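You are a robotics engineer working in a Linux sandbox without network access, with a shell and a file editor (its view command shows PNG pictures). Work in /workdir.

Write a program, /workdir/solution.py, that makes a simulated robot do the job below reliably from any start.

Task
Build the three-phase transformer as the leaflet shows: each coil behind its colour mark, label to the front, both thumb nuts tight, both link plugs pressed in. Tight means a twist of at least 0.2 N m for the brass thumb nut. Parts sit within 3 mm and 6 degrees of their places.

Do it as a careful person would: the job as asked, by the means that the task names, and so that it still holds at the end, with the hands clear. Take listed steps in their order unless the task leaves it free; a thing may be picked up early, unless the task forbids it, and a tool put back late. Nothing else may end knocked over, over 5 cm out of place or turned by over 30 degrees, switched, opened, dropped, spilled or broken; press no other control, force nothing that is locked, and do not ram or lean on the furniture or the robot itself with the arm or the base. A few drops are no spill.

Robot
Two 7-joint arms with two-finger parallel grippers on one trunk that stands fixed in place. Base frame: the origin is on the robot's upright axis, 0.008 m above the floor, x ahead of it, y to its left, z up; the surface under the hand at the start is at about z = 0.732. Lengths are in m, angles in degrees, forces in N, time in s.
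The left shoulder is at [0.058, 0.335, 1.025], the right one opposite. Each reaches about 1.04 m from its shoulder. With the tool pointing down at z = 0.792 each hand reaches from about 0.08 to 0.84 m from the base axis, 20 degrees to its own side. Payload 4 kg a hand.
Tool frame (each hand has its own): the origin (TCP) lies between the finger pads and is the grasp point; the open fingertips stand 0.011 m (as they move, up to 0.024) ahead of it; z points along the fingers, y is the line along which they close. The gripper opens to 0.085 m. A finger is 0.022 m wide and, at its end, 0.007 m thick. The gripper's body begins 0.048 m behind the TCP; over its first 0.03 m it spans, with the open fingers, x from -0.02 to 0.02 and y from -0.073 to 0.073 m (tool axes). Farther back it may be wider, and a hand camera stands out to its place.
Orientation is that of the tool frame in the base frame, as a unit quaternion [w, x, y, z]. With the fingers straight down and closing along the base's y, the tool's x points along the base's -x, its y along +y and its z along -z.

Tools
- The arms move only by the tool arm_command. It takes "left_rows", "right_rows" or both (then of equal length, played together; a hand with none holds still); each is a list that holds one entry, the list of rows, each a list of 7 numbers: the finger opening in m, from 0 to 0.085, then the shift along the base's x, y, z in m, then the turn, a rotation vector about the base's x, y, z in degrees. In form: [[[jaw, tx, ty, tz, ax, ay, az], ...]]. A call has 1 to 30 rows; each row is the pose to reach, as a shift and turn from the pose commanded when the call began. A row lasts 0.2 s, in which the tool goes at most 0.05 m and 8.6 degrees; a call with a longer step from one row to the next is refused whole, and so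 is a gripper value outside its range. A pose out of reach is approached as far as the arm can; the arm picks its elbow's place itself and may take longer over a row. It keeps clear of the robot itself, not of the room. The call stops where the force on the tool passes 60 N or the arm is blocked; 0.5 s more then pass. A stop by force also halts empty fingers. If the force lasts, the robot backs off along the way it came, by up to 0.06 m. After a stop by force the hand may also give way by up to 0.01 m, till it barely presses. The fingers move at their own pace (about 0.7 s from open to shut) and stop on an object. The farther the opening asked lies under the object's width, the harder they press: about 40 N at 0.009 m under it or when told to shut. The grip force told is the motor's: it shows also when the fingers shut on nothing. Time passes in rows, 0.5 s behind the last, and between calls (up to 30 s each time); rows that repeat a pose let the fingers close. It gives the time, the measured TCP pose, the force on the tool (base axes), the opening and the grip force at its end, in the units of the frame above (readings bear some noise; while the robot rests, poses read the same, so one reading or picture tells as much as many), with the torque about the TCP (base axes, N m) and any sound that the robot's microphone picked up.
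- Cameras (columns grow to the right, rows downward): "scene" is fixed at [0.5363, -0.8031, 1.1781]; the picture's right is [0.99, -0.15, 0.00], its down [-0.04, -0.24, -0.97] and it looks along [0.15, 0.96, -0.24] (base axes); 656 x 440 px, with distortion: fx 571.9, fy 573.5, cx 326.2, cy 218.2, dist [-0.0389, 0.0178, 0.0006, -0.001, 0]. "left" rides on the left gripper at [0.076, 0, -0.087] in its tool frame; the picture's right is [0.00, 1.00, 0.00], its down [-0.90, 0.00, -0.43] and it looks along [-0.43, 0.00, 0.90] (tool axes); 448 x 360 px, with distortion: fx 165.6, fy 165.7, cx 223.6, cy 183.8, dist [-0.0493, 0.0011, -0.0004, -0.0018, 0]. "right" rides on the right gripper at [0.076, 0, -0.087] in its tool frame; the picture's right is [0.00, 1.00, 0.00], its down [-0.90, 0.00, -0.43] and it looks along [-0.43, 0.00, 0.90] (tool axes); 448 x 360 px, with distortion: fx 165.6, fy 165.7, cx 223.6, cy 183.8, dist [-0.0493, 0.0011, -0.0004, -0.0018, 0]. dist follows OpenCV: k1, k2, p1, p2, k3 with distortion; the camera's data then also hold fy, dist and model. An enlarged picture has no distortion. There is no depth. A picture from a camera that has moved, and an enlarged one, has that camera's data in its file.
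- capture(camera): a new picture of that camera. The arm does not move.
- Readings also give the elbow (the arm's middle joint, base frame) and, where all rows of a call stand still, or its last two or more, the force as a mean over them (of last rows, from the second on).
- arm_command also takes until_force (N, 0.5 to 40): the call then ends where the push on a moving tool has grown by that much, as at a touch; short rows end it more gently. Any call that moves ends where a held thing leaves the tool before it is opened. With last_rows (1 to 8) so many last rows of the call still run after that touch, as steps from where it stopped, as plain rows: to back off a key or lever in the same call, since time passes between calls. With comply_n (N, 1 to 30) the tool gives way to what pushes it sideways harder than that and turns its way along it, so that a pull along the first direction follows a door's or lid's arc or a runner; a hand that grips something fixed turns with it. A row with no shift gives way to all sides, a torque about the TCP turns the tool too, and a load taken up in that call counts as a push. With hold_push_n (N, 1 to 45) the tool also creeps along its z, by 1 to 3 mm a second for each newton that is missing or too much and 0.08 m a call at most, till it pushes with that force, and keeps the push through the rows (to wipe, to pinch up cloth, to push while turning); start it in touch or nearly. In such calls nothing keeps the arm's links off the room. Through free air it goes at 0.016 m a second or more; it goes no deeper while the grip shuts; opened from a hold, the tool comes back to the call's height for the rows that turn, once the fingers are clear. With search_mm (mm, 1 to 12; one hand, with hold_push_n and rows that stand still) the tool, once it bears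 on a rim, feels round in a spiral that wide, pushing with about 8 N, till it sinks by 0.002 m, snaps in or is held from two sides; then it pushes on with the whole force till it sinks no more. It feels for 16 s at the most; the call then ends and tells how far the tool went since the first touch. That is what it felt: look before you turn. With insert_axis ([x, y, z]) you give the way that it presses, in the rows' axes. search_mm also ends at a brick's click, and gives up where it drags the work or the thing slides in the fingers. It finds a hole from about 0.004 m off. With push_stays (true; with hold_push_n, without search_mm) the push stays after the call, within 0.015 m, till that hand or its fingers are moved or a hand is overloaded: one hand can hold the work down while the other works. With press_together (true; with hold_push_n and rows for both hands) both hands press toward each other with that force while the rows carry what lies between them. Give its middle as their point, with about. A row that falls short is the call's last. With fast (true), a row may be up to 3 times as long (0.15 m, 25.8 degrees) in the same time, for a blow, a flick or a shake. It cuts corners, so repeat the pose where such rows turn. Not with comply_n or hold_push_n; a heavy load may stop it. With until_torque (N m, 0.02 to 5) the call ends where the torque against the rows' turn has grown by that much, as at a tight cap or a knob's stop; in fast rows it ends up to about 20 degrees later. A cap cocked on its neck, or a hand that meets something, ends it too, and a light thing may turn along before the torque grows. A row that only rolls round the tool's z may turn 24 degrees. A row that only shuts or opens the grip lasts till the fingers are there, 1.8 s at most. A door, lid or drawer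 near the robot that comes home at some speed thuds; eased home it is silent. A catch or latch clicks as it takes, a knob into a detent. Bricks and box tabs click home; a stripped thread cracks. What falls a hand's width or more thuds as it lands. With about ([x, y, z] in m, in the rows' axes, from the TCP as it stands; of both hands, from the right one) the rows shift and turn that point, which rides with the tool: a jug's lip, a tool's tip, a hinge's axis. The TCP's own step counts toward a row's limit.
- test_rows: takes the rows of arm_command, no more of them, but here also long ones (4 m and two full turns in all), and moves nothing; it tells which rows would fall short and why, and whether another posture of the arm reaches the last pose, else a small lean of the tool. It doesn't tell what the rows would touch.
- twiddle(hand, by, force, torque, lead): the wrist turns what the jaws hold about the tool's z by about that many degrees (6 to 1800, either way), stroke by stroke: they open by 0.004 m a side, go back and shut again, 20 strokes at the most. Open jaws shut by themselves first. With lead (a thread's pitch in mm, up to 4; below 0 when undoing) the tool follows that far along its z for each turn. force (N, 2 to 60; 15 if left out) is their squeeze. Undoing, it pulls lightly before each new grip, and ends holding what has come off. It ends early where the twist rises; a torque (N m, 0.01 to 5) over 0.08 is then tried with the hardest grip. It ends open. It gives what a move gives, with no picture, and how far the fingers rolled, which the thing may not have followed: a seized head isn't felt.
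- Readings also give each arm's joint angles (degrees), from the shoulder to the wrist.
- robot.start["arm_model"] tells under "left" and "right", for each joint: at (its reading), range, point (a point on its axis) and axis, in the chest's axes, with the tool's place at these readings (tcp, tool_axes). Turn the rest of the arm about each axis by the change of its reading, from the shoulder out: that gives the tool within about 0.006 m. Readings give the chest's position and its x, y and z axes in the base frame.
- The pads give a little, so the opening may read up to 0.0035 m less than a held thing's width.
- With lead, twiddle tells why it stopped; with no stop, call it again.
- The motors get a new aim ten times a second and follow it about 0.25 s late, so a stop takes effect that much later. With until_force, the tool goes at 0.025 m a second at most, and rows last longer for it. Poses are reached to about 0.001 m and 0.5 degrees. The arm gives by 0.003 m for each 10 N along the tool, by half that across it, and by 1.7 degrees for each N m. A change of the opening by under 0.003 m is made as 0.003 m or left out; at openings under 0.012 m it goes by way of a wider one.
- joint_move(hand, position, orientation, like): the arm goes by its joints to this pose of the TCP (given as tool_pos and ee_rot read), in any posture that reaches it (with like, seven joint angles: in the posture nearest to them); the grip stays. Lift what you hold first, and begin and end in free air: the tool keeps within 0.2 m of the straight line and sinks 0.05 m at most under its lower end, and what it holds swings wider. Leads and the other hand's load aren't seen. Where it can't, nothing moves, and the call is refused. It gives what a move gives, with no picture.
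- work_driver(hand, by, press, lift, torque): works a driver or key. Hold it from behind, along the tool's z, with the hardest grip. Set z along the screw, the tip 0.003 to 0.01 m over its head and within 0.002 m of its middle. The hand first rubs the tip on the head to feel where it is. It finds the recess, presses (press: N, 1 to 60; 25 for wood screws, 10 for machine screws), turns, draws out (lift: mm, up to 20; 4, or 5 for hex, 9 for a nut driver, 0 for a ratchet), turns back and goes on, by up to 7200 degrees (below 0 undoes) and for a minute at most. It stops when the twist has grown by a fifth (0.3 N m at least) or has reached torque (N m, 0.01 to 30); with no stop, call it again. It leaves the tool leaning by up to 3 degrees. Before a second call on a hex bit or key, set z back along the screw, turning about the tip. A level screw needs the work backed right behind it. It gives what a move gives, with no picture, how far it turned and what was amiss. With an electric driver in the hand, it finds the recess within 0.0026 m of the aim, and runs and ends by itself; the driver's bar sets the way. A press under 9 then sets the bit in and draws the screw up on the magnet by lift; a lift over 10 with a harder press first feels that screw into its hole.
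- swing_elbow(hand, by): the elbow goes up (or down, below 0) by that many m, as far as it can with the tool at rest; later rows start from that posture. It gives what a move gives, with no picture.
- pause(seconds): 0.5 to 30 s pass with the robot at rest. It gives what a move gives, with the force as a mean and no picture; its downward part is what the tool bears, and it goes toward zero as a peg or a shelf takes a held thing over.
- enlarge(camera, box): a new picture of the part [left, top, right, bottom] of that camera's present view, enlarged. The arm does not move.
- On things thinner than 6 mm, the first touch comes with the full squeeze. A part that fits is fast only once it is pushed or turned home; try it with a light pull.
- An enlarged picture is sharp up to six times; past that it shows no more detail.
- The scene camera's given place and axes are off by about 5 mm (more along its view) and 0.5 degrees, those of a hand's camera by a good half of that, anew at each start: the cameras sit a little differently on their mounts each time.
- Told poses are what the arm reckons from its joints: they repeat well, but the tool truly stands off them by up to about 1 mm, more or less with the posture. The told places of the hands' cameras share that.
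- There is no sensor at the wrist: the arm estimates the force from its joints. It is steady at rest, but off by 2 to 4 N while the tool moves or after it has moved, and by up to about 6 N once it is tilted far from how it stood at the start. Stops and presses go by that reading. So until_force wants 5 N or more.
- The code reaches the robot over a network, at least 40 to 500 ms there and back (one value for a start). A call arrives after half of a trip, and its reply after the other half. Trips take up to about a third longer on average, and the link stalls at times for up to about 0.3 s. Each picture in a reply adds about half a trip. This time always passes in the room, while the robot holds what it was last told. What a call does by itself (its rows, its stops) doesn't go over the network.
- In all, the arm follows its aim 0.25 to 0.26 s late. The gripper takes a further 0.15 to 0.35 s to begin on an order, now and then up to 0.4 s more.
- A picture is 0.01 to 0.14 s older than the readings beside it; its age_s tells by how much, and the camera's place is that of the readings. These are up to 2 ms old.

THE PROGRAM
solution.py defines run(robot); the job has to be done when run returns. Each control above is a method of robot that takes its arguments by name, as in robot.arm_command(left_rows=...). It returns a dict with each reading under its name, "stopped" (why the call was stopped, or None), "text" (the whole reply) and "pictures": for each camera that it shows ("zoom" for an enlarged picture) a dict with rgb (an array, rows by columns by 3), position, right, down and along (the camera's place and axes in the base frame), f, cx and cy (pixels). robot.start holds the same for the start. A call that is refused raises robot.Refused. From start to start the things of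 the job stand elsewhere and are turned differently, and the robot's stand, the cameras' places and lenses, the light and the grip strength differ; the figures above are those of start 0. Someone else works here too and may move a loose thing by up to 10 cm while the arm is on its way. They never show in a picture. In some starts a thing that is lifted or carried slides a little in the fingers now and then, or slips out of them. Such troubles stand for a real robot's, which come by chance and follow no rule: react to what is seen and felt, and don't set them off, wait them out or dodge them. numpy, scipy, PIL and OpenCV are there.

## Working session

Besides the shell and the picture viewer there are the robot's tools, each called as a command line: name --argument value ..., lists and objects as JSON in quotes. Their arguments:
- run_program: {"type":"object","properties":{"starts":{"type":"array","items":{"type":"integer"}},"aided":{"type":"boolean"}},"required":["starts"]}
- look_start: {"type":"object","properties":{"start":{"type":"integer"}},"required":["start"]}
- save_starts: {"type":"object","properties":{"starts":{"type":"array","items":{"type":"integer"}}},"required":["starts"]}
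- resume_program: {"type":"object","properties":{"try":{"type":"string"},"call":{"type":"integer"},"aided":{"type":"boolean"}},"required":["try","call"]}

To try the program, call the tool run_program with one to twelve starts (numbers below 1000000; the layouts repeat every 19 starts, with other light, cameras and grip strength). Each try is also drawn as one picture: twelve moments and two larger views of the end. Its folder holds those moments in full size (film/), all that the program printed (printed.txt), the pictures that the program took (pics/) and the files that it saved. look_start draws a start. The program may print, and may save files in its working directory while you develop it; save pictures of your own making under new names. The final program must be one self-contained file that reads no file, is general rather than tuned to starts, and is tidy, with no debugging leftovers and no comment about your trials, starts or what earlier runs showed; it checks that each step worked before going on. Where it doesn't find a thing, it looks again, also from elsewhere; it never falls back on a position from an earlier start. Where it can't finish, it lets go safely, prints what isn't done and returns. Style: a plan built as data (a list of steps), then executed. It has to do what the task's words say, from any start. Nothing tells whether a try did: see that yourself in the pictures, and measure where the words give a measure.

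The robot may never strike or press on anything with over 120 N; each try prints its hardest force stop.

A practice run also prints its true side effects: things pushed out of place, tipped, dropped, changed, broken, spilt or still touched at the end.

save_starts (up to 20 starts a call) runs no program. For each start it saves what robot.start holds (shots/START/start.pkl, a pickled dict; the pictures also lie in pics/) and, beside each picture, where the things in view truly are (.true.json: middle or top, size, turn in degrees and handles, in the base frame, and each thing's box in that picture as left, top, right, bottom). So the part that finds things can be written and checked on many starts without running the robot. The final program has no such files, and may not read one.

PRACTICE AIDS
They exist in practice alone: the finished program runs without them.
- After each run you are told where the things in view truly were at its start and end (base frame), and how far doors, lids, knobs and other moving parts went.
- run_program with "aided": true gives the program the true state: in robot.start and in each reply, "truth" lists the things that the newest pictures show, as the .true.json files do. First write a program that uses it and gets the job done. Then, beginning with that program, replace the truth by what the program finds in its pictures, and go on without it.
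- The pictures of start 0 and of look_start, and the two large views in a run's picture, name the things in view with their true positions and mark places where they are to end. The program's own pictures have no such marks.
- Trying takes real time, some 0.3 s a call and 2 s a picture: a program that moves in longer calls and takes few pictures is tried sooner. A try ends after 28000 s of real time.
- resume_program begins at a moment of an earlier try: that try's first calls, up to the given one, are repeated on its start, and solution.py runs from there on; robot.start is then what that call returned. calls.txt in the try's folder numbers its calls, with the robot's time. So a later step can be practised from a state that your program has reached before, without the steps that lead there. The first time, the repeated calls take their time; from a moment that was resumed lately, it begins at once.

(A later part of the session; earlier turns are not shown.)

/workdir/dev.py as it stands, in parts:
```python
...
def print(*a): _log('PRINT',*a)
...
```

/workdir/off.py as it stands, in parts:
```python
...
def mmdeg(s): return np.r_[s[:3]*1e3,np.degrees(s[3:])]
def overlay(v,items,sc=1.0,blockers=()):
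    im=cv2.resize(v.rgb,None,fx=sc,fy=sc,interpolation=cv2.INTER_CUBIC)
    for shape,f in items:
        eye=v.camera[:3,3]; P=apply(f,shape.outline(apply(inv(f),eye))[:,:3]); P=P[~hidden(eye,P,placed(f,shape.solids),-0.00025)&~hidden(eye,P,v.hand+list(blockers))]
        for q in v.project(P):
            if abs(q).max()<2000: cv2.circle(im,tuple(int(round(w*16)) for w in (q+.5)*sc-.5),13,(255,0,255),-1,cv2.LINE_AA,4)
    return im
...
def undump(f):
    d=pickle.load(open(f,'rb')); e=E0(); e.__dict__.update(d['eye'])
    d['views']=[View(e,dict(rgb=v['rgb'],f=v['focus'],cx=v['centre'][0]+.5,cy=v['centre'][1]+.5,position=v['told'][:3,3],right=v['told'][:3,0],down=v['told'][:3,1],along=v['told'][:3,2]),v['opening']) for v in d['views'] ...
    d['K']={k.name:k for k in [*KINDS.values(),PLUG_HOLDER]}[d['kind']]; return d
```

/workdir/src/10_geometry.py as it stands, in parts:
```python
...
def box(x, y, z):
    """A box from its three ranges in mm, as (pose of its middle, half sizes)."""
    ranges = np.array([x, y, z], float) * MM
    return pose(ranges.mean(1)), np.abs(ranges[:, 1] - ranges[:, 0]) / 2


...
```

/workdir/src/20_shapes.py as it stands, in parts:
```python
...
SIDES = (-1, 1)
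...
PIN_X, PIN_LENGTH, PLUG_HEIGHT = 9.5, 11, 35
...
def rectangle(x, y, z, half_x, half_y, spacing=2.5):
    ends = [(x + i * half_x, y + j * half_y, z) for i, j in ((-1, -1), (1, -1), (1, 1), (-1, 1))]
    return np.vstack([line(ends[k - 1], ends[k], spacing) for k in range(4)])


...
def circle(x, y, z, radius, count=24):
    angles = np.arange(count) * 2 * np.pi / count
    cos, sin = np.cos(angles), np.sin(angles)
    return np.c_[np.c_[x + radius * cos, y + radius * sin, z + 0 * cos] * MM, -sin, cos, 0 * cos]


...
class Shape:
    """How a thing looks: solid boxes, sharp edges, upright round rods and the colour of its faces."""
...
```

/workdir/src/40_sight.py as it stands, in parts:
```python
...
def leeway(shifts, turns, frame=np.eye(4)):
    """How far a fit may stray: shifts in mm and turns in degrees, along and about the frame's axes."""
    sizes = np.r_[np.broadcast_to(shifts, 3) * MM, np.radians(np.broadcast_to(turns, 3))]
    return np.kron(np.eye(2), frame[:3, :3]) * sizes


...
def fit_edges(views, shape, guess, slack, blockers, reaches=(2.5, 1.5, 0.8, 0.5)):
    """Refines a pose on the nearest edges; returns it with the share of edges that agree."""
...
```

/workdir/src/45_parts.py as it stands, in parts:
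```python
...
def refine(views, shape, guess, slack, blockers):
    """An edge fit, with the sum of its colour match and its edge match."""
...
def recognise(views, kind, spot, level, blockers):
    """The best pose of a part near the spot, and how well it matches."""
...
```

View /workdir/tmp/a.png

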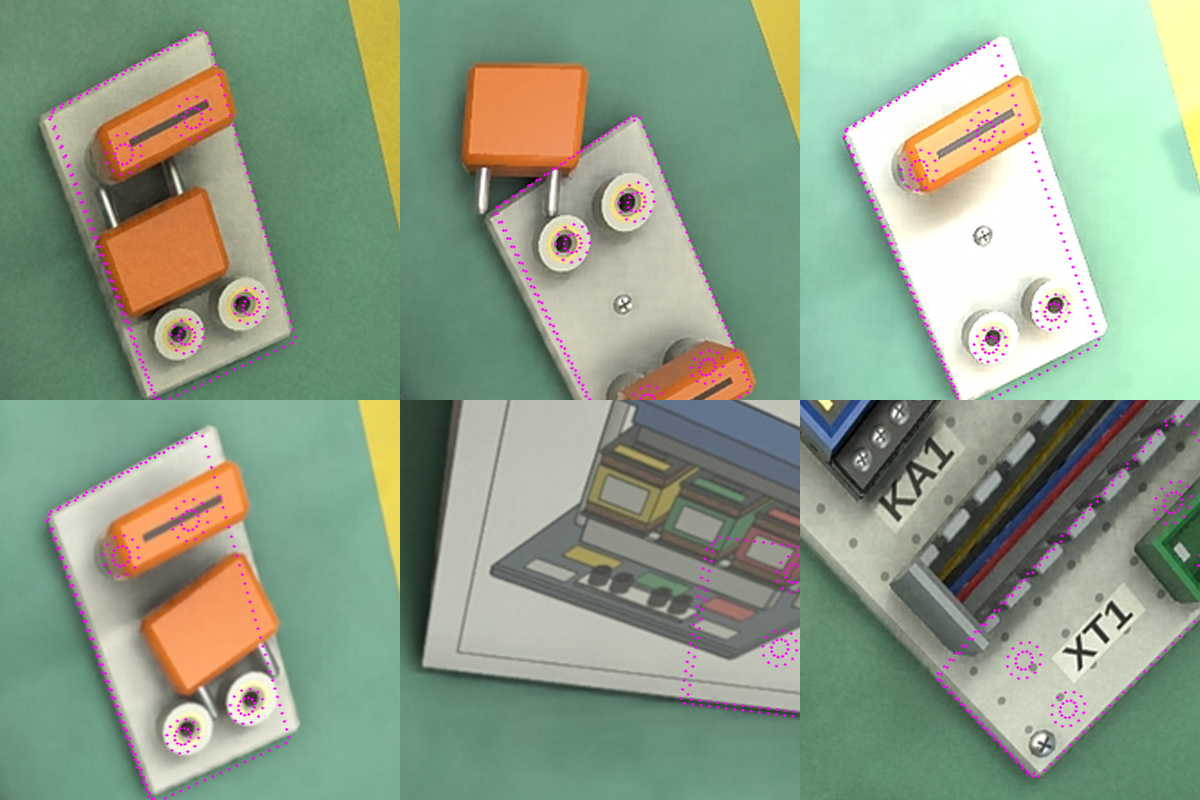

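```bash
cd /workdir && cat > t6.py <<'EOF'
from off import *
D=[]
for r,c in (('11',29),('5',29),('15',29),('0',29)):
    f=sorted(glob.glob(f'runs/015_start{r}/rec_{c:04d}*'),key=lambda f:-undump(f)['result'][1])[0]; d=undump(f)
    d['F']=recognise(d['views'],d['K'],d['spot'],d['level'],d['blockers'])[0]; D.append(d)
def sh(hx,hy,z0,z1,tx,tz,r0,r1):
    tubes = [(i * tx, j * PIN_X) for i in SIDES for j in SIDES]
    solids = [box((1-hx, hx-1), (1-hy, hy-1), (0, z1+1.2))]+[box((x - 6.5, x + 6.5), (y - 6.5, y + 6.5), (8, tz)) for x, y in tubes]
    edges = [rectangle(0, 0, z, hx, hy) for z in (z0, z1)]+[circle(x, y, tz, radius, 12) for x, y in tubes for radius in (r0, r1)]
    return Shape(solids, edges, lambda *a:'holder', 8, painted=solids[:1])
def sc(p): return np.array([refine(d['views'],S,d['F'],leeway((1.5,1.5,.4),(.02,.02,1)),[]) for S in [sh(*p)] for d in D],object)
def ed(p): S=sh(*p); return [fit_edges(d['views'],S,r[0],leeway(.3,.02),[],(.8,))[1] for d,r in zip(D,sc(p))]
p=[42,24,1.2,6.8,25,20,2.3,4.65]
for i,vals in ((0,(41,41.5,42,42.5)),(1,(23,23.5,24,24.5)),(5,(18,19,20,21,22)),(3,(4.8,6.8,8.8)),(4,(24,25,26)),(6,(2,2.3,3.45)),(7,(4.65,6,6.5,7))):
    s=[np.mean(ed(p[:i]+[v]+p[i+1:])) for v in vals]; p[i]=vals[int(np.argmax(s))]; print(i,vals,np.array(s))
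print(p,ed(p))
EOF
python3 t6.py
```

```text
0 (41, 41.5, 42, 42.5) [0.62 0.63 0.71 0.67]
1 (23, 23.5, 24, 24.5) [0.56 0.65 0.71 0.55]
5 (18, 19, 20, 21, 22) [0.69 0.72 0.71 0.7  0.68]
3 (4.8, 6.8, 8.8) [0.69 0.72 0.61]
4 (24, 25, 26) [0.64 0.72 0.65]
6 (2, 2.3, 3.45) [0.72 0.72 0.67]
7 (4.65, 6, 6.5, 7) [0.72 0.66 0.7  0.74]
[42, 24, 1.2, 6.8, 25, 19, 2, 7] [np.float64(0.7035573122529645), np.float64(0.747534516765286), np.float64(0.7648221343873518), np.float64(0.7470355731225297)]
```

```bash
cd /workdir && ls && cat mk.sh build.py && wc -l src/* && cat src/00_head* src/10_* src/20_* src/30_*
```

```text
bf.py
br.py
build.py
dev.py
dims.py
dims_base.py
dims_f.py
dims_nut.py
dims_parts.py
dims_plug.py
ed.py
lay.py
lg.sh
mk.sh
mont.py
off.py
pics
pp.sh
runs
sheet.py
shots
solution.py
src
src_v1
start0
t1.py
t2.py
t3.py
t4.py
t5.py
t6.py
t7.py
t8.py
tmp
tri.py
xlib.py
#!/bin/bash
# mk.sh [words...] : dev build, optionally only the steps naming these words
python3 build.py dev.py
if [ $# -gt 0 ]; then printf "ONLY=(%s); FAKE=%s\n" "$(printf "'%s'," "$@")" "${FAKE:-True}" >> solution.py; fi
import glob,sys
s='\n\n'.join(open(f).read() for f in sorted(glob.glob('src/*.py'))+sys.argv[1:])
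open('solution.py','w').write(s); compile(s,'solution.py','exec'); print(s.count('\n'),'lines')
   12 src/00_head.py
  105 src/10_geometry.py
  191 src/20_shapes.py
  169 src/30_arm.py
  345 src/40_sight.py
  163 src/45_parts.py
   36 src/50_hand.py
  235 src/60_bench.py
  239 src/70_worker.py
  189 src/80_plan.py
 1684 total
"""Builds the three-phase transformer kit with the left hand and its camera."""

import copy
import dataclasses
import functools
import itertools

import cv2
import numpy as np
from numpy.linalg import inv, norm
from scipy.optimize import least_squares
from scipy.spatial.transform import Rotation
# ---------------------------------------------------------------------------
# Geometry. A pose is a 4 x 4 matrix; lengths are in metres, angles in degrees.
# ---------------------------------------------------------------------------

MM = 0.001
UP = np.array([0.0, 0.0, 1.0])
CUBE = np.array(list(itertools.product((-1.0, 1.0), repeat=3)))


def pose(position=(0, 0, 0), axes=np.eye(3)):
    result = np.eye(4)
    result[:3, :3], result[:3, 3] = axes, position
    return result


def turn(axis, angle):
    return pose(axes=Rotation.from_euler(axis, angle, degrees=True).as_matrix())


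def shift(x=0.0, y=0.0, z=0.0):
    return pose((x, y, z))


def apply(frame, points):
    return np.asarray(points) @ frame[:3, :3].T + frame[:3, 3]


def nudged(frame, step):
    """The pose shifted by step[:3] and turned in place by the rotation vector step[3:] (rad)."""
    return pose(frame[:3, 3] + step[:3], Rotation.from_rotvec(step[3:]).as_matrix() @ frame[:3, :3])


def step_between(first, second):
    spin = Rotation.from_matrix(second[:3, :3] @ first[:3, :3].T).as_rotvec()
    return np.r_[second[:3, 3] - first[:3, 3], spin]


def apart(first, second):
    """Distance and angle between two poses."""
    step = step_between(first, second)
    return norm(step[:3]), np.degrees(norm(step[3:]))


def wrap(angle):
    return (angle + 180.0) % 360.0 - 180.0


def heading(vector):
    return np.degrees(np.arctan2(vector[1], vector[0]))


def tilt(frame):
    return np.degrees(np.arccos(np.clip(frame[2, 2], -1, 1)))


def swing(source, target):
    """The shortest rotation vector that takes one unit vector to another."""
    axis = np.cross(source, target)
    return axis / max(norm(axis), 1e-12) * np.arctan2(norm(axis), np.dot(source, target))


def box(x, y, z):
    """A box from its three ranges in mm, as (pose of its middle, half sizes)."""
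    ranges = np.array([x, y, z], float) * MM
    return pose(ranges.mean(1)), np.abs(ranges[:, 1] - ranges[:, 0]) / 2


def placed(frame, boxes):
    return [(frame @ middle, half) for middle, half in boxes]


def corners(boxes):
    return np.vstack([apply(middle, CUBE * half) for middle, half in boxes])


def skin(boxes, spacing):
    """Points spread over the faces of boxes."""
    result = []
    for middle, half in boxes:
        ticks = [np.linspace(-1, 1, int(np.ceil(2 * size / spacing)) + 1) for size in half]
        grid = np.stack(np.meshgrid(*ticks), -1).reshape(-1, 3)
        result.append(apply(middle, grid[np.abs(grid).max(1) == 1] * half))
    return np.vstack(result)


def clearance(points, boxes):
    """Each point's distance from the nearest box (below 0 inside it)."""
    result = np.ones(len(points))
    for middle, half in boxes:
        over = np.abs((points - middle[:3, 3]) @ middle[:3, :3]) - half
        result = np.minimum(result, norm(np.maximum(over, 0), axis=1) + np.minimum(over.max(1), 0))
    return result


def hidden(eye, points, boxes, margin=0.0):
    """Which points have a box, grown by the margin, between them and the eye."""
    result = np.zeros(len(points), bool)
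    for middle, half in boxes:
        origin = (eye - middle[:3, 3]) @ middle[:3, :3]
        rays = (points - eye) @ middle[:3, :3] + 1e-12
        size = np.maximum(half + margin, 0)
        first, second = (-size - origin) / rays, (size - origin) / rays
        enter, leave = np.minimum(first, second).max(1), np.maximum(first, second).min(1)
        result |= (enter < leave) & (enter < 1) & (leave > 0)
    return result
# ---------------------------------------------------------------------------
# The kit's shapes, given in mm. Each has x along the transformer, y to its back
# and z up from its own underside.
# ---------------------------------------------------------------------------

SIDES = (-1, 1)
COLOURS = ("mat", "red", "green", "yellow", "blue", "orange", "brass", "iron", "white", "pin", "hole",
           "holder")
LIMB_X = {"yellow": -62, "green": 0, "red": 62}
CORE_Y, RAIL_TOP, LIMB_TOP, BAR_TOP = 20, 38, 94, 122
STUD_X, STUD_TOP, THREAD_TOP, PITCH = 97, 135, 128.5, 1.0
BAR_HEIGHT, LIP = 15, 11
SOCKET_X, SOCKET_Y, SOCKET_TOP = 27, -50, 30
PIN_X, PIN_LENGTH, PLUG_HEIGHT = 9.5, 11, 35
HOLDER_X, HOLDER_TOP = 25, 20


def line(start, end, spacing=2.5):
    """Edge samples: rows of a point and the edge's direction there."""
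    start, way = np.array(start, float), np.subtract(end, start)
    count = max(int(norm(way) / spacing), 2)
    parts = (np.arange(count)[:, None] + 0.5) / count
    return np.c_[(start + parts * way) * MM, np.tile(way / norm(way), (count, 1))]


def rectangle(x, y, z, half_x, half_y, spacing=2.5):
    ends = [(x + i * half_x, y + j * half_y, z) for i, j in ((-1, -1), (1, -1), (1, 1), (-1, 1))]
    return np.vstack([line(ends[k - 1], ends[k], spacing) for k in range(4)])


def uprights(x, y, heights, half_x, half_y, spacing=2.5):
    return np.vstack([line(*[(x + i * half_x, y + j * half_y, z) for z in heights], spacing)
                      for i in SIDES for j in SIDES])


def circle(x, y, z, radius, count=24):
    angles = np.arange(count) * 2 * np.pi / count
    cos, sin = np.cos(angles), np.sin(angles)
    return np.c_[np.c_[x + radius * cos, y + radius * sin, z + 0 * cos] * MM, -sin, cos, 0 * cos]


def disc(radius, heights):
    """A cylinder as a fan of boxes."""
    strip = [box((-0.97 * radius, 0.97 * radius), (-0.26 * radius, 0.26 * radius), heights)]
    return [placed(turn("z", angle), strip)[0] for angle in range(0, 180, 30)]


def facets(solids, spacing):
    """Small cells that cover the outside of the boxes: middles, and normals as long as their area."""
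    points, normals = [], []
    for index, (middle, half) in enumerate(solids):
        counts = np.ceil(2 * half / spacing).astype(int)
        for axis, side in itertools.product(range(3), SIDES):
            ticks = [[side] if k == axis else (2 * np.arange(n) + 1) / n - 1 for k, n in enumerate(counts)]
            cells = apply(middle, np.stack(np.meshgrid(*ticks), -1).reshape(-1, 3) * half)
            normal = side * middle[:3, axis]
            bare = (clearance(cells + 1e-5 * normal, solids) > 0) & (clearance(cells, solids[:index]) > 1e-6)
            points.append(cells[bare])
            normals.append(np.tile(normal * 4 * half.prod() / half[axis] / len(cells), (bare.sum(), 1)))
    return np.vstack(points), np.vstack(normals)


class Shape:
    """How a thing looks: solid boxes, sharp edges, upright round rods and the colour of its faces."""

    def __init__(self, solids, edges, paint, grain, rods=(), painted=None, phases=(0,)):
        self.solids, self.edges, self.rods, self.phases = solids, np.vstack(edges), rods, phases
        self.corners = corners(solids)
        self.middle = (self.corners.min(0) + self.corners.max(0)) / 2
        self.radius = norm(self.corners - self.middle, axis=1).max()
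        self.cells, self.normals = facets(painted or solids, grain * MM)
        self.paint = np.array([COLOURS.index(paint(*cell / MM)) for cell in self.cells])

    def outline(self, eye):
        """The edges, with the flanks of the rods as an eye at this place sees them."""
        edges = [self.edges]
        for x, y, heights, radius in self.rods:
            way = eye[:2] / MM - (x, y)
            for side in SIDES:
                angle = np.arctan2(way[1], way[0]) + side * np.arccos(min(radius / norm(way), 1))
                ends = [(x + radius * np.cos(angle), y + radius * np.sin(angle), z) for z in heights]
                edges.append(line(*ends, spacing=radius ** 2 / 8))
        return np.vstack(edges)


def base_shape():
    def paint(x, y, z):
        for colour, middle in LIMB_X.items():
            if abs(x - middle) < 20 and abs(y + 18) < 10:
                return colour
        return "white" if abs(y + 51) < 10 and (abs(x) < 10 or 58 < abs(x) < 94) else "iron"

    sockets = [i * SOCKET_X + j * PIN_X for i in SIDES for j in SIDES]
    studs = [side * STUD_X for side in SIDES]
    solids = [box((-115, 115), (-72, 72), (0, 14)), box((-84, 84), (-3, 43), (14, RAIL_TOP))]
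    solids += [box((x - 12, x + 12), (8, 32), (14, LIMB_TOP - 1.5)) for x in LIMB_X.values()]
    solids += [box((x - 6.5, x + 6.5), (-56.5, -43.5), (14, SOCKET_TOP)) for x in sockets]
    edges = [rectangle(side * 76, -52, 14, 18.05, 9.1) for side in SIDES]
    edges += [circle(x, SOCKET_Y, SOCKET_TOP, radius) for x in sockets for radius in (3.45, 4.65)]
    for x in LIMB_X.values():
        edges += [rectangle(x, -18, 14, 20, 10), rectangle(x, CORE_Y, LIMB_TOP, 10.5, 10.5),
                  uprights(x, CORE_Y, (45, 91), 12, 12, 4)]
    rods = []
    for x in studs:
        edges += [circle(x, CORE_Y, STUD_TOP, 2, 16)]
        rods += [(x, CORE_Y, (40, 110), 4.95), (x, CORE_Y, (115, 133.5), 2.97)]
    return Shape(solids, edges, paint, 5, rods, painted=[box((-105, 105), (-68, -5), (13.9, 14))])


def holder_shape():
    def paint(x, y, z):
        return "holder" if z > 1 else "mat"

    tubes = [(i * HOLDER_X, j * PIN_X) for i in SIDES for j in SIDES]
    solids = [box((-42, 42), (-21, 21), (0, 8))]
    solids += [box((x - 6.5, x + 6.5), (y - 6.5, y + 6.5), (8, HOLDER_TOP)) for x, y in tubes]
    edges = [rectangle(0, 0, z, 43, 22) for z in (1.3, 6.7)]
    edges += [circle(x, y, HOLDER_TOP, radius, 12) for x, y in tubes for radius in (2.3, 4.65)]
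    return Shape(solids, edges, paint, 4, painted=[solids[0], box((-55, 55), (-34, 34), (-0.1, 0))])


def coil_shape(colour):
    def paint(x, y, z):
        if z > 52 and abs(x) < 20 and abs(y + 19.5) < 4.5:
            return colour
        if abs(z - 26.2) > 23.2:
            return "iron"
        if abs(z - 26) > 16:
            return "orange"
        return "white" if y < -24 and abs(x) < 17 and abs(z - 26) < 10 else colour

    solids = [box((-25, 25), (-25, 25), (3, 49.4))]
    solids += [box((-26, 26), (-26, 26), heights) for heights in ((0, 3), (49.4, 52.4))]
    edges = [rectangle(0, 0, z, 26, 26) for z in (0, 49.4, 52.4)]
    edges += [rectangle(0, 0, 52.4, 12.6, 12.6, 1.5), rectangle(0, -19.5, 52.4, 20, 4.5, 1.5),
              uprights(0, 0, (10, 42), 25, 25)]
    return Shape(solids, edges, paint, 3.3)


def yoke_shape():
    edges = [rectangle(0, 0, z, 74, 12) for z in (0, 24)] + [uprights(0, 0, (0, 24), 74, 12)]
    return Shape([box((-74, 74), (-12, 12), (0, 24))], edges, lambda x, y, z: "iron", 5)


def bar_shape():
    solids = [box((-110, 110), (-16.5, 16.5), (LIP, BAR_HEIGHT))]
    solids += [box((-74, 74), (side * 13, side * 16.5), (0, LIP)) for side in SIDES]
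    edges = [rectangle(0, 0, z, 109.9, 16.4) for z in (LIP + 0.1, BAR_HEIGHT - 0.1)]
    for side in SIDES:
        edges += [circle(side * STUD_X, 0, z, 4.3, 32) for z in (LIP, BAR_HEIGHT)]
        edges += [line((-74, side * 16.5, 0), (74, side * 16.5, 0))]
    return Shape(solids, edges, lambda x, y, z: "blue", 6)


def nut_shape():
    def paint(x, y, z):
        return "hole" if np.hypot(x, y) < 3 else "brass"

    def knurl(z, radius):
        points = [apply(turn("z", 7.5 * k), (radius * (1, 0.95)[k % 2], 0, z)) for k in range(48)]
        return np.vstack([line(points[k - 1], points[k]) for k in range(48)])

    low, top, bevel = 5, 16, 0.8
    edges = [circle(0, 0, z, 3.25, 32) for z in (0, top)] + [circle(0, 0, 0, 7.5, 40)]
    edges += [knurl(top, 13 - bevel), knurl(top - bevel, 13), knurl(low + bevel, 13), knurl(low, 13 - bevel)]
    solids = disc(12.4, (low + bevel, top - bevel)) + disc(11.7, (low, top)) + disc(7.4, (0, low))
    return Shape(solids, edges, paint, 2.2, painted=disc(12.4, (low, top)) + solids[-6:], phases=(0, -5, 5))


def plug_shape():
    def paint(x, y, z):
        if z > PLUG_HEIGHT - 0.1 and abs(x) < 9.5 and abs(y) < 0.9:
            return "pin"
        return "orange" if z > PIN_LENGTH - 0.1 else "pin"

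    middle, half, bevel = np.array([0, 0, 23]), np.array([15.5, 6.5, 12]), 2
    pins = [side * PIN_X for side in SIDES]
    solids = [(pose(middle * MM), (half - bevel * (1 - axis)) * MM) for axis in np.eye(3)]
    solids += [box((x - 1.5, x + 1.5), (-1.5, 1.5), (0, PIN_LENGTH)) for x in pins]
    edges = [rectangle(0, 0, PLUG_HEIGHT + 0.2, 9.55, 0.9, 0.8)]
    for face, across, along in itertools.permutations(np.eye(3)):
        for i, j in itertools.product(SIDES, SIDES):
            ends = [middle + i * face * half + (j * across + k * along) * (half - bevel) for k in SIDES]
            edges.append(line(*ends, spacing=1.5))
    return Shape(solids, edges, paint, 2, [(x, 0, (2, 10.5), 2) for x in pins])


BASE, HOLDER, YOKE, BAR = base_shape(), holder_shape(), yoke_shape(), bar_shape()
NUT, PLUG = nut_shape(), plug_shape()
STUDS = [box((x - r, x + r), (CORE_Y - r, CORE_Y + r), (14, top))
         for x in (-STUD_X, STUD_X) for r, top in ((5, 112), (3, STUD_TOP))]
# ---------------------------------------------------------------------------
# The arm
# ---------------------------------------------------------------------------

OPEN = 0.085
POINTING_DOWN = turn("x", 180)
PAD_BOXES, FINGER_BOXES = 4, 10


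class Setback(Exception):
    """A step went wrong in a way that a new attempt may mend."""


def fingertip(opening):
    """How far the fingertips stand ahead of the TCP at this opening."""
    return np.sqrt(0.0572 ** 2 - (opening / 2 - 0.0051) ** 2) - 0.0326


def gripper(opening):
    """The hand as boxes in the tool frame; the pads come first, then fingers and palm."""
    gap, tip = opening / 2 / MM, fingertip(opening) / MM

    def link(side, start, end, breadth):
        start, end = np.array([0, side * start[0], start[1]]), np.array([0, side * end[0], end[1]])
        frame = pose((start + end) / 2 * MM) @ turn("x", heading((end - start)[1:]))
        return frame, np.array([breadth, norm(end - start) / 2 + 6, 6.5]) * MM

    boxes = [box((-11, 11), (side * gap, side * (gap + 6.5)), (tip - 38, tip)) for side in SIDES]
    boxes += [box((-8.5, 8.5), (side * (gap + 6), side * (gap + 13)), (tip - 44, tip - 6)) for side in SIDES]
    boxes += [link(side, (gap + 7, tip - 45), (13, -77), 19) for side in SIDES]
    boxes += [link(side, (gap + 24, tip - 50), (56 + np.sqrt(gap), tip - 87 - gap / 4), 14.5) for side in SIDES]
    return boxes + [
        box((-15, 15), (-26, 26), (-70, -47)),
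        box((-15, 15), (-56, 56), (-100, -66)),
        box((-38, 38), (-38, 38), (-140, -100)),
        box((-46, 46), (-46, 46), (-340, -140)),
        box((-54, -30), (-17, 17), (-118, -82)),
        box((38, 77), (-46, 46), (-162, -137)),
        box((62, 98), (-14, 14), (-115, -81)),
    ]


def lean_and_yaw(frame):
    """A tool pose's lean from straight down (rotation vector) and the heading of its x axis."""
    lean = swing(-UP, frame[:3, 2])
    return lean, heading(Rotation.from_rotvec(-lean).apply(frame[:3, 0]))


def tool_pose(position, yaw, lean=np.zeros(3)):
    return pose(position, Rotation.from_rotvec(lean).as_matrix()) @ turn("z", yaw) @ POINTING_DOWN


class Arm:
    """One arm: its readings, what it can reach, and moves to absolute poses."""

    def __init__(self, robot, side):
        self.robot, self.side, self.reading = robot, side, robot.start
        model = robot.start["arm_model"][side]
        joints = np.array(model["point"])
        self.shoulder = joints[1] + robot.start["chest position"]
        self.upper_arm = norm(joints[3] - joints[1])
        self.forearm = norm(joints[5] - joints[3])
        self.length = norm(model["tcp"] - joints[5])
        self.roll_sign = -np.sign(model["axis"][6] @ (model["tcp"] - joints[5]))
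        self.aim, self.jaw, self.heard = self.pose, OPEN, ""

    def read(self, name):
        return np.array(self.reading[f"{self.side}_{name}"])

    @property
    def pose(self):
        w, x, y, z = self.read("ee_rot")
        return pose(self.read("tool_pos"), Rotation.from_quat([x, y, z, w]).as_matrix())

    @property
    def force(self):
        return self.read("contact_force")

    @property
    def opening(self):
        return max(float(self.read("grip_width")), 0.0)

    def bearing(self, point):
        return heading(point - self.shoulder)

    def reaches(self, frames, spare=0.008):
        """Whether elbow and wrist can bend as a tool pose, or each of many, needs."""
        span = frames[..., :3, 3] - self.length * frames[..., :3, 2] - self.shoulder
        length = norm(span, axis=-1, keepdims=True)
        along = span / length
        above = UP - along * along[..., 2:]
        above /= norm(above, axis=-1, keepdims=True)
        cosine = (length ** 2 + self.forearm ** 2 - self.upper_arm ** 2) / (2 * length * self.forearm)
        forearm = cosine * along - np.sqrt(np.maximum(1 - cosine ** 2, 0)) * above
        return ((length[..., 0] > 0.26 + spare) & (length[..., 0] < self.upper_arm + self.forearm - spare)
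                & ((forearm * frames[..., :3, 2]).sum(-1) > np.cos(np.radians(112))))

    def within_reach(self, frame, pivot=None):
        """The pose, leant about the pivot just enough for the arm to reach it."""
        pivot = frame[:3, 3] if pivot is None else pivot
        hinge = pose(pivot) @ turn("z", self.bearing(pivot))
        for angle in sorted(range(-60, 40, 2), key=abs):
            leant = hinge @ turn("y", angle) @ inv(hinge) @ frame
            if self.reaches(leant):
                return leant
        return frame

    def route(self, stops, pace):
        """Row poses through the stops; the tool rolls the way that the wrist has room for."""
        joints = self.read("joint angles")
        roll, here, rows = self.roll_sign * (joints[4] + joints[6]), self.aim, []
        for stop in stops:
            (lean, yaw), (next_lean, next_yaw) = lean_and_yaw(here), lean_and_yaw(stop)
            start, end = here[:3, 3], stop[:3, 3]
            yaw = self.bearing(start) + roll + wrap(yaw - self.bearing(start) - roll)
            roll = yaw + wrap(next_yaw - yaw) - self.bearing(end)
            if abs(roll) > 185 and abs(wrap(next_yaw - yaw)) > 20:
                roll = wrap(roll)
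            spin = self.bearing(end) + roll - yaw
            sweep = abs(spin) + np.degrees(norm(next_lean - lean))
            count = int(max(norm(end - start) / pace, sweep / 8)) + 1
            for part in np.arange(1, count + 1) / count:
                rows.append(tool_pose(start + part * (end - start), yaw + part * spin,
                                      lean + part * (next_lean - lean)))
            here = stop
        return rows

    def rows(self, frames):
        steps = [step_between(self.aim, frame) for frame in frames]
        rows = [np.r_[self.jaw, step[:3], np.degrees(step[3:])].tolist() for step in steps]
        return {f"{self.side}_rows": [rows]}

    def play(self, frames, **options):
        """Runs row poses; returns why they ended early, or None."""
        self.heard = ""
        for first in range(0, len(frames), 21):
            batch = frames[first:first + 21]
            self.reading = self.robot.arm_command(**self.rows(batch), **options)
            self.heard += str(self.reading.get("heard", ""))
            short = "".join(str(why) for name, why in self.reading.items() if "out of reach" in name)
            if self.reading["stopped"] or short:
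                self.aim = self.pose
                return self.reading["stopped"] or f"out of reach: {short}"
            self.aim = batch[-1]
        return None

    def move(self, *stops, pace=0.04):
        """Moves through free air and comes to rest."""
        frames = self.route(stops, pace)
        stopped = self.play(frames + frames[-1:])
        if stopped:
            raise Setback(f"a move ended early ({stopped})")
        distance, angle = apart(self.aim, self.pose)
        trust = 1.0 if distance > 1.2 * MM or angle > 0.5 else 0.4
        self.aim = nudged(self.aim, trust * step_between(self.aim, self.pose))

    def feel(self, goal, force, pace=0.004):
        """Moves toward the goal until the push has grown by this force; returns why it stopped."""
        return self.play(self.route([goal], pace), until_force=force)

    def twiddle(self, turns, **options):
        """Screws down what lies between the fingers; returns why it stopped, or None."""
        self.reading = self.robot.twiddle(hand=self.side, by=max(360 * turns, 10), lead=PITCH, **options)
        self.aim, self.jaw = self.pose, self.opening
        return self.reading["stopped"]

    def grip(self, opening):
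        self.jaw = float(np.clip(opening, 0, OPEN))
        self.play([self.aim] * 3)
```

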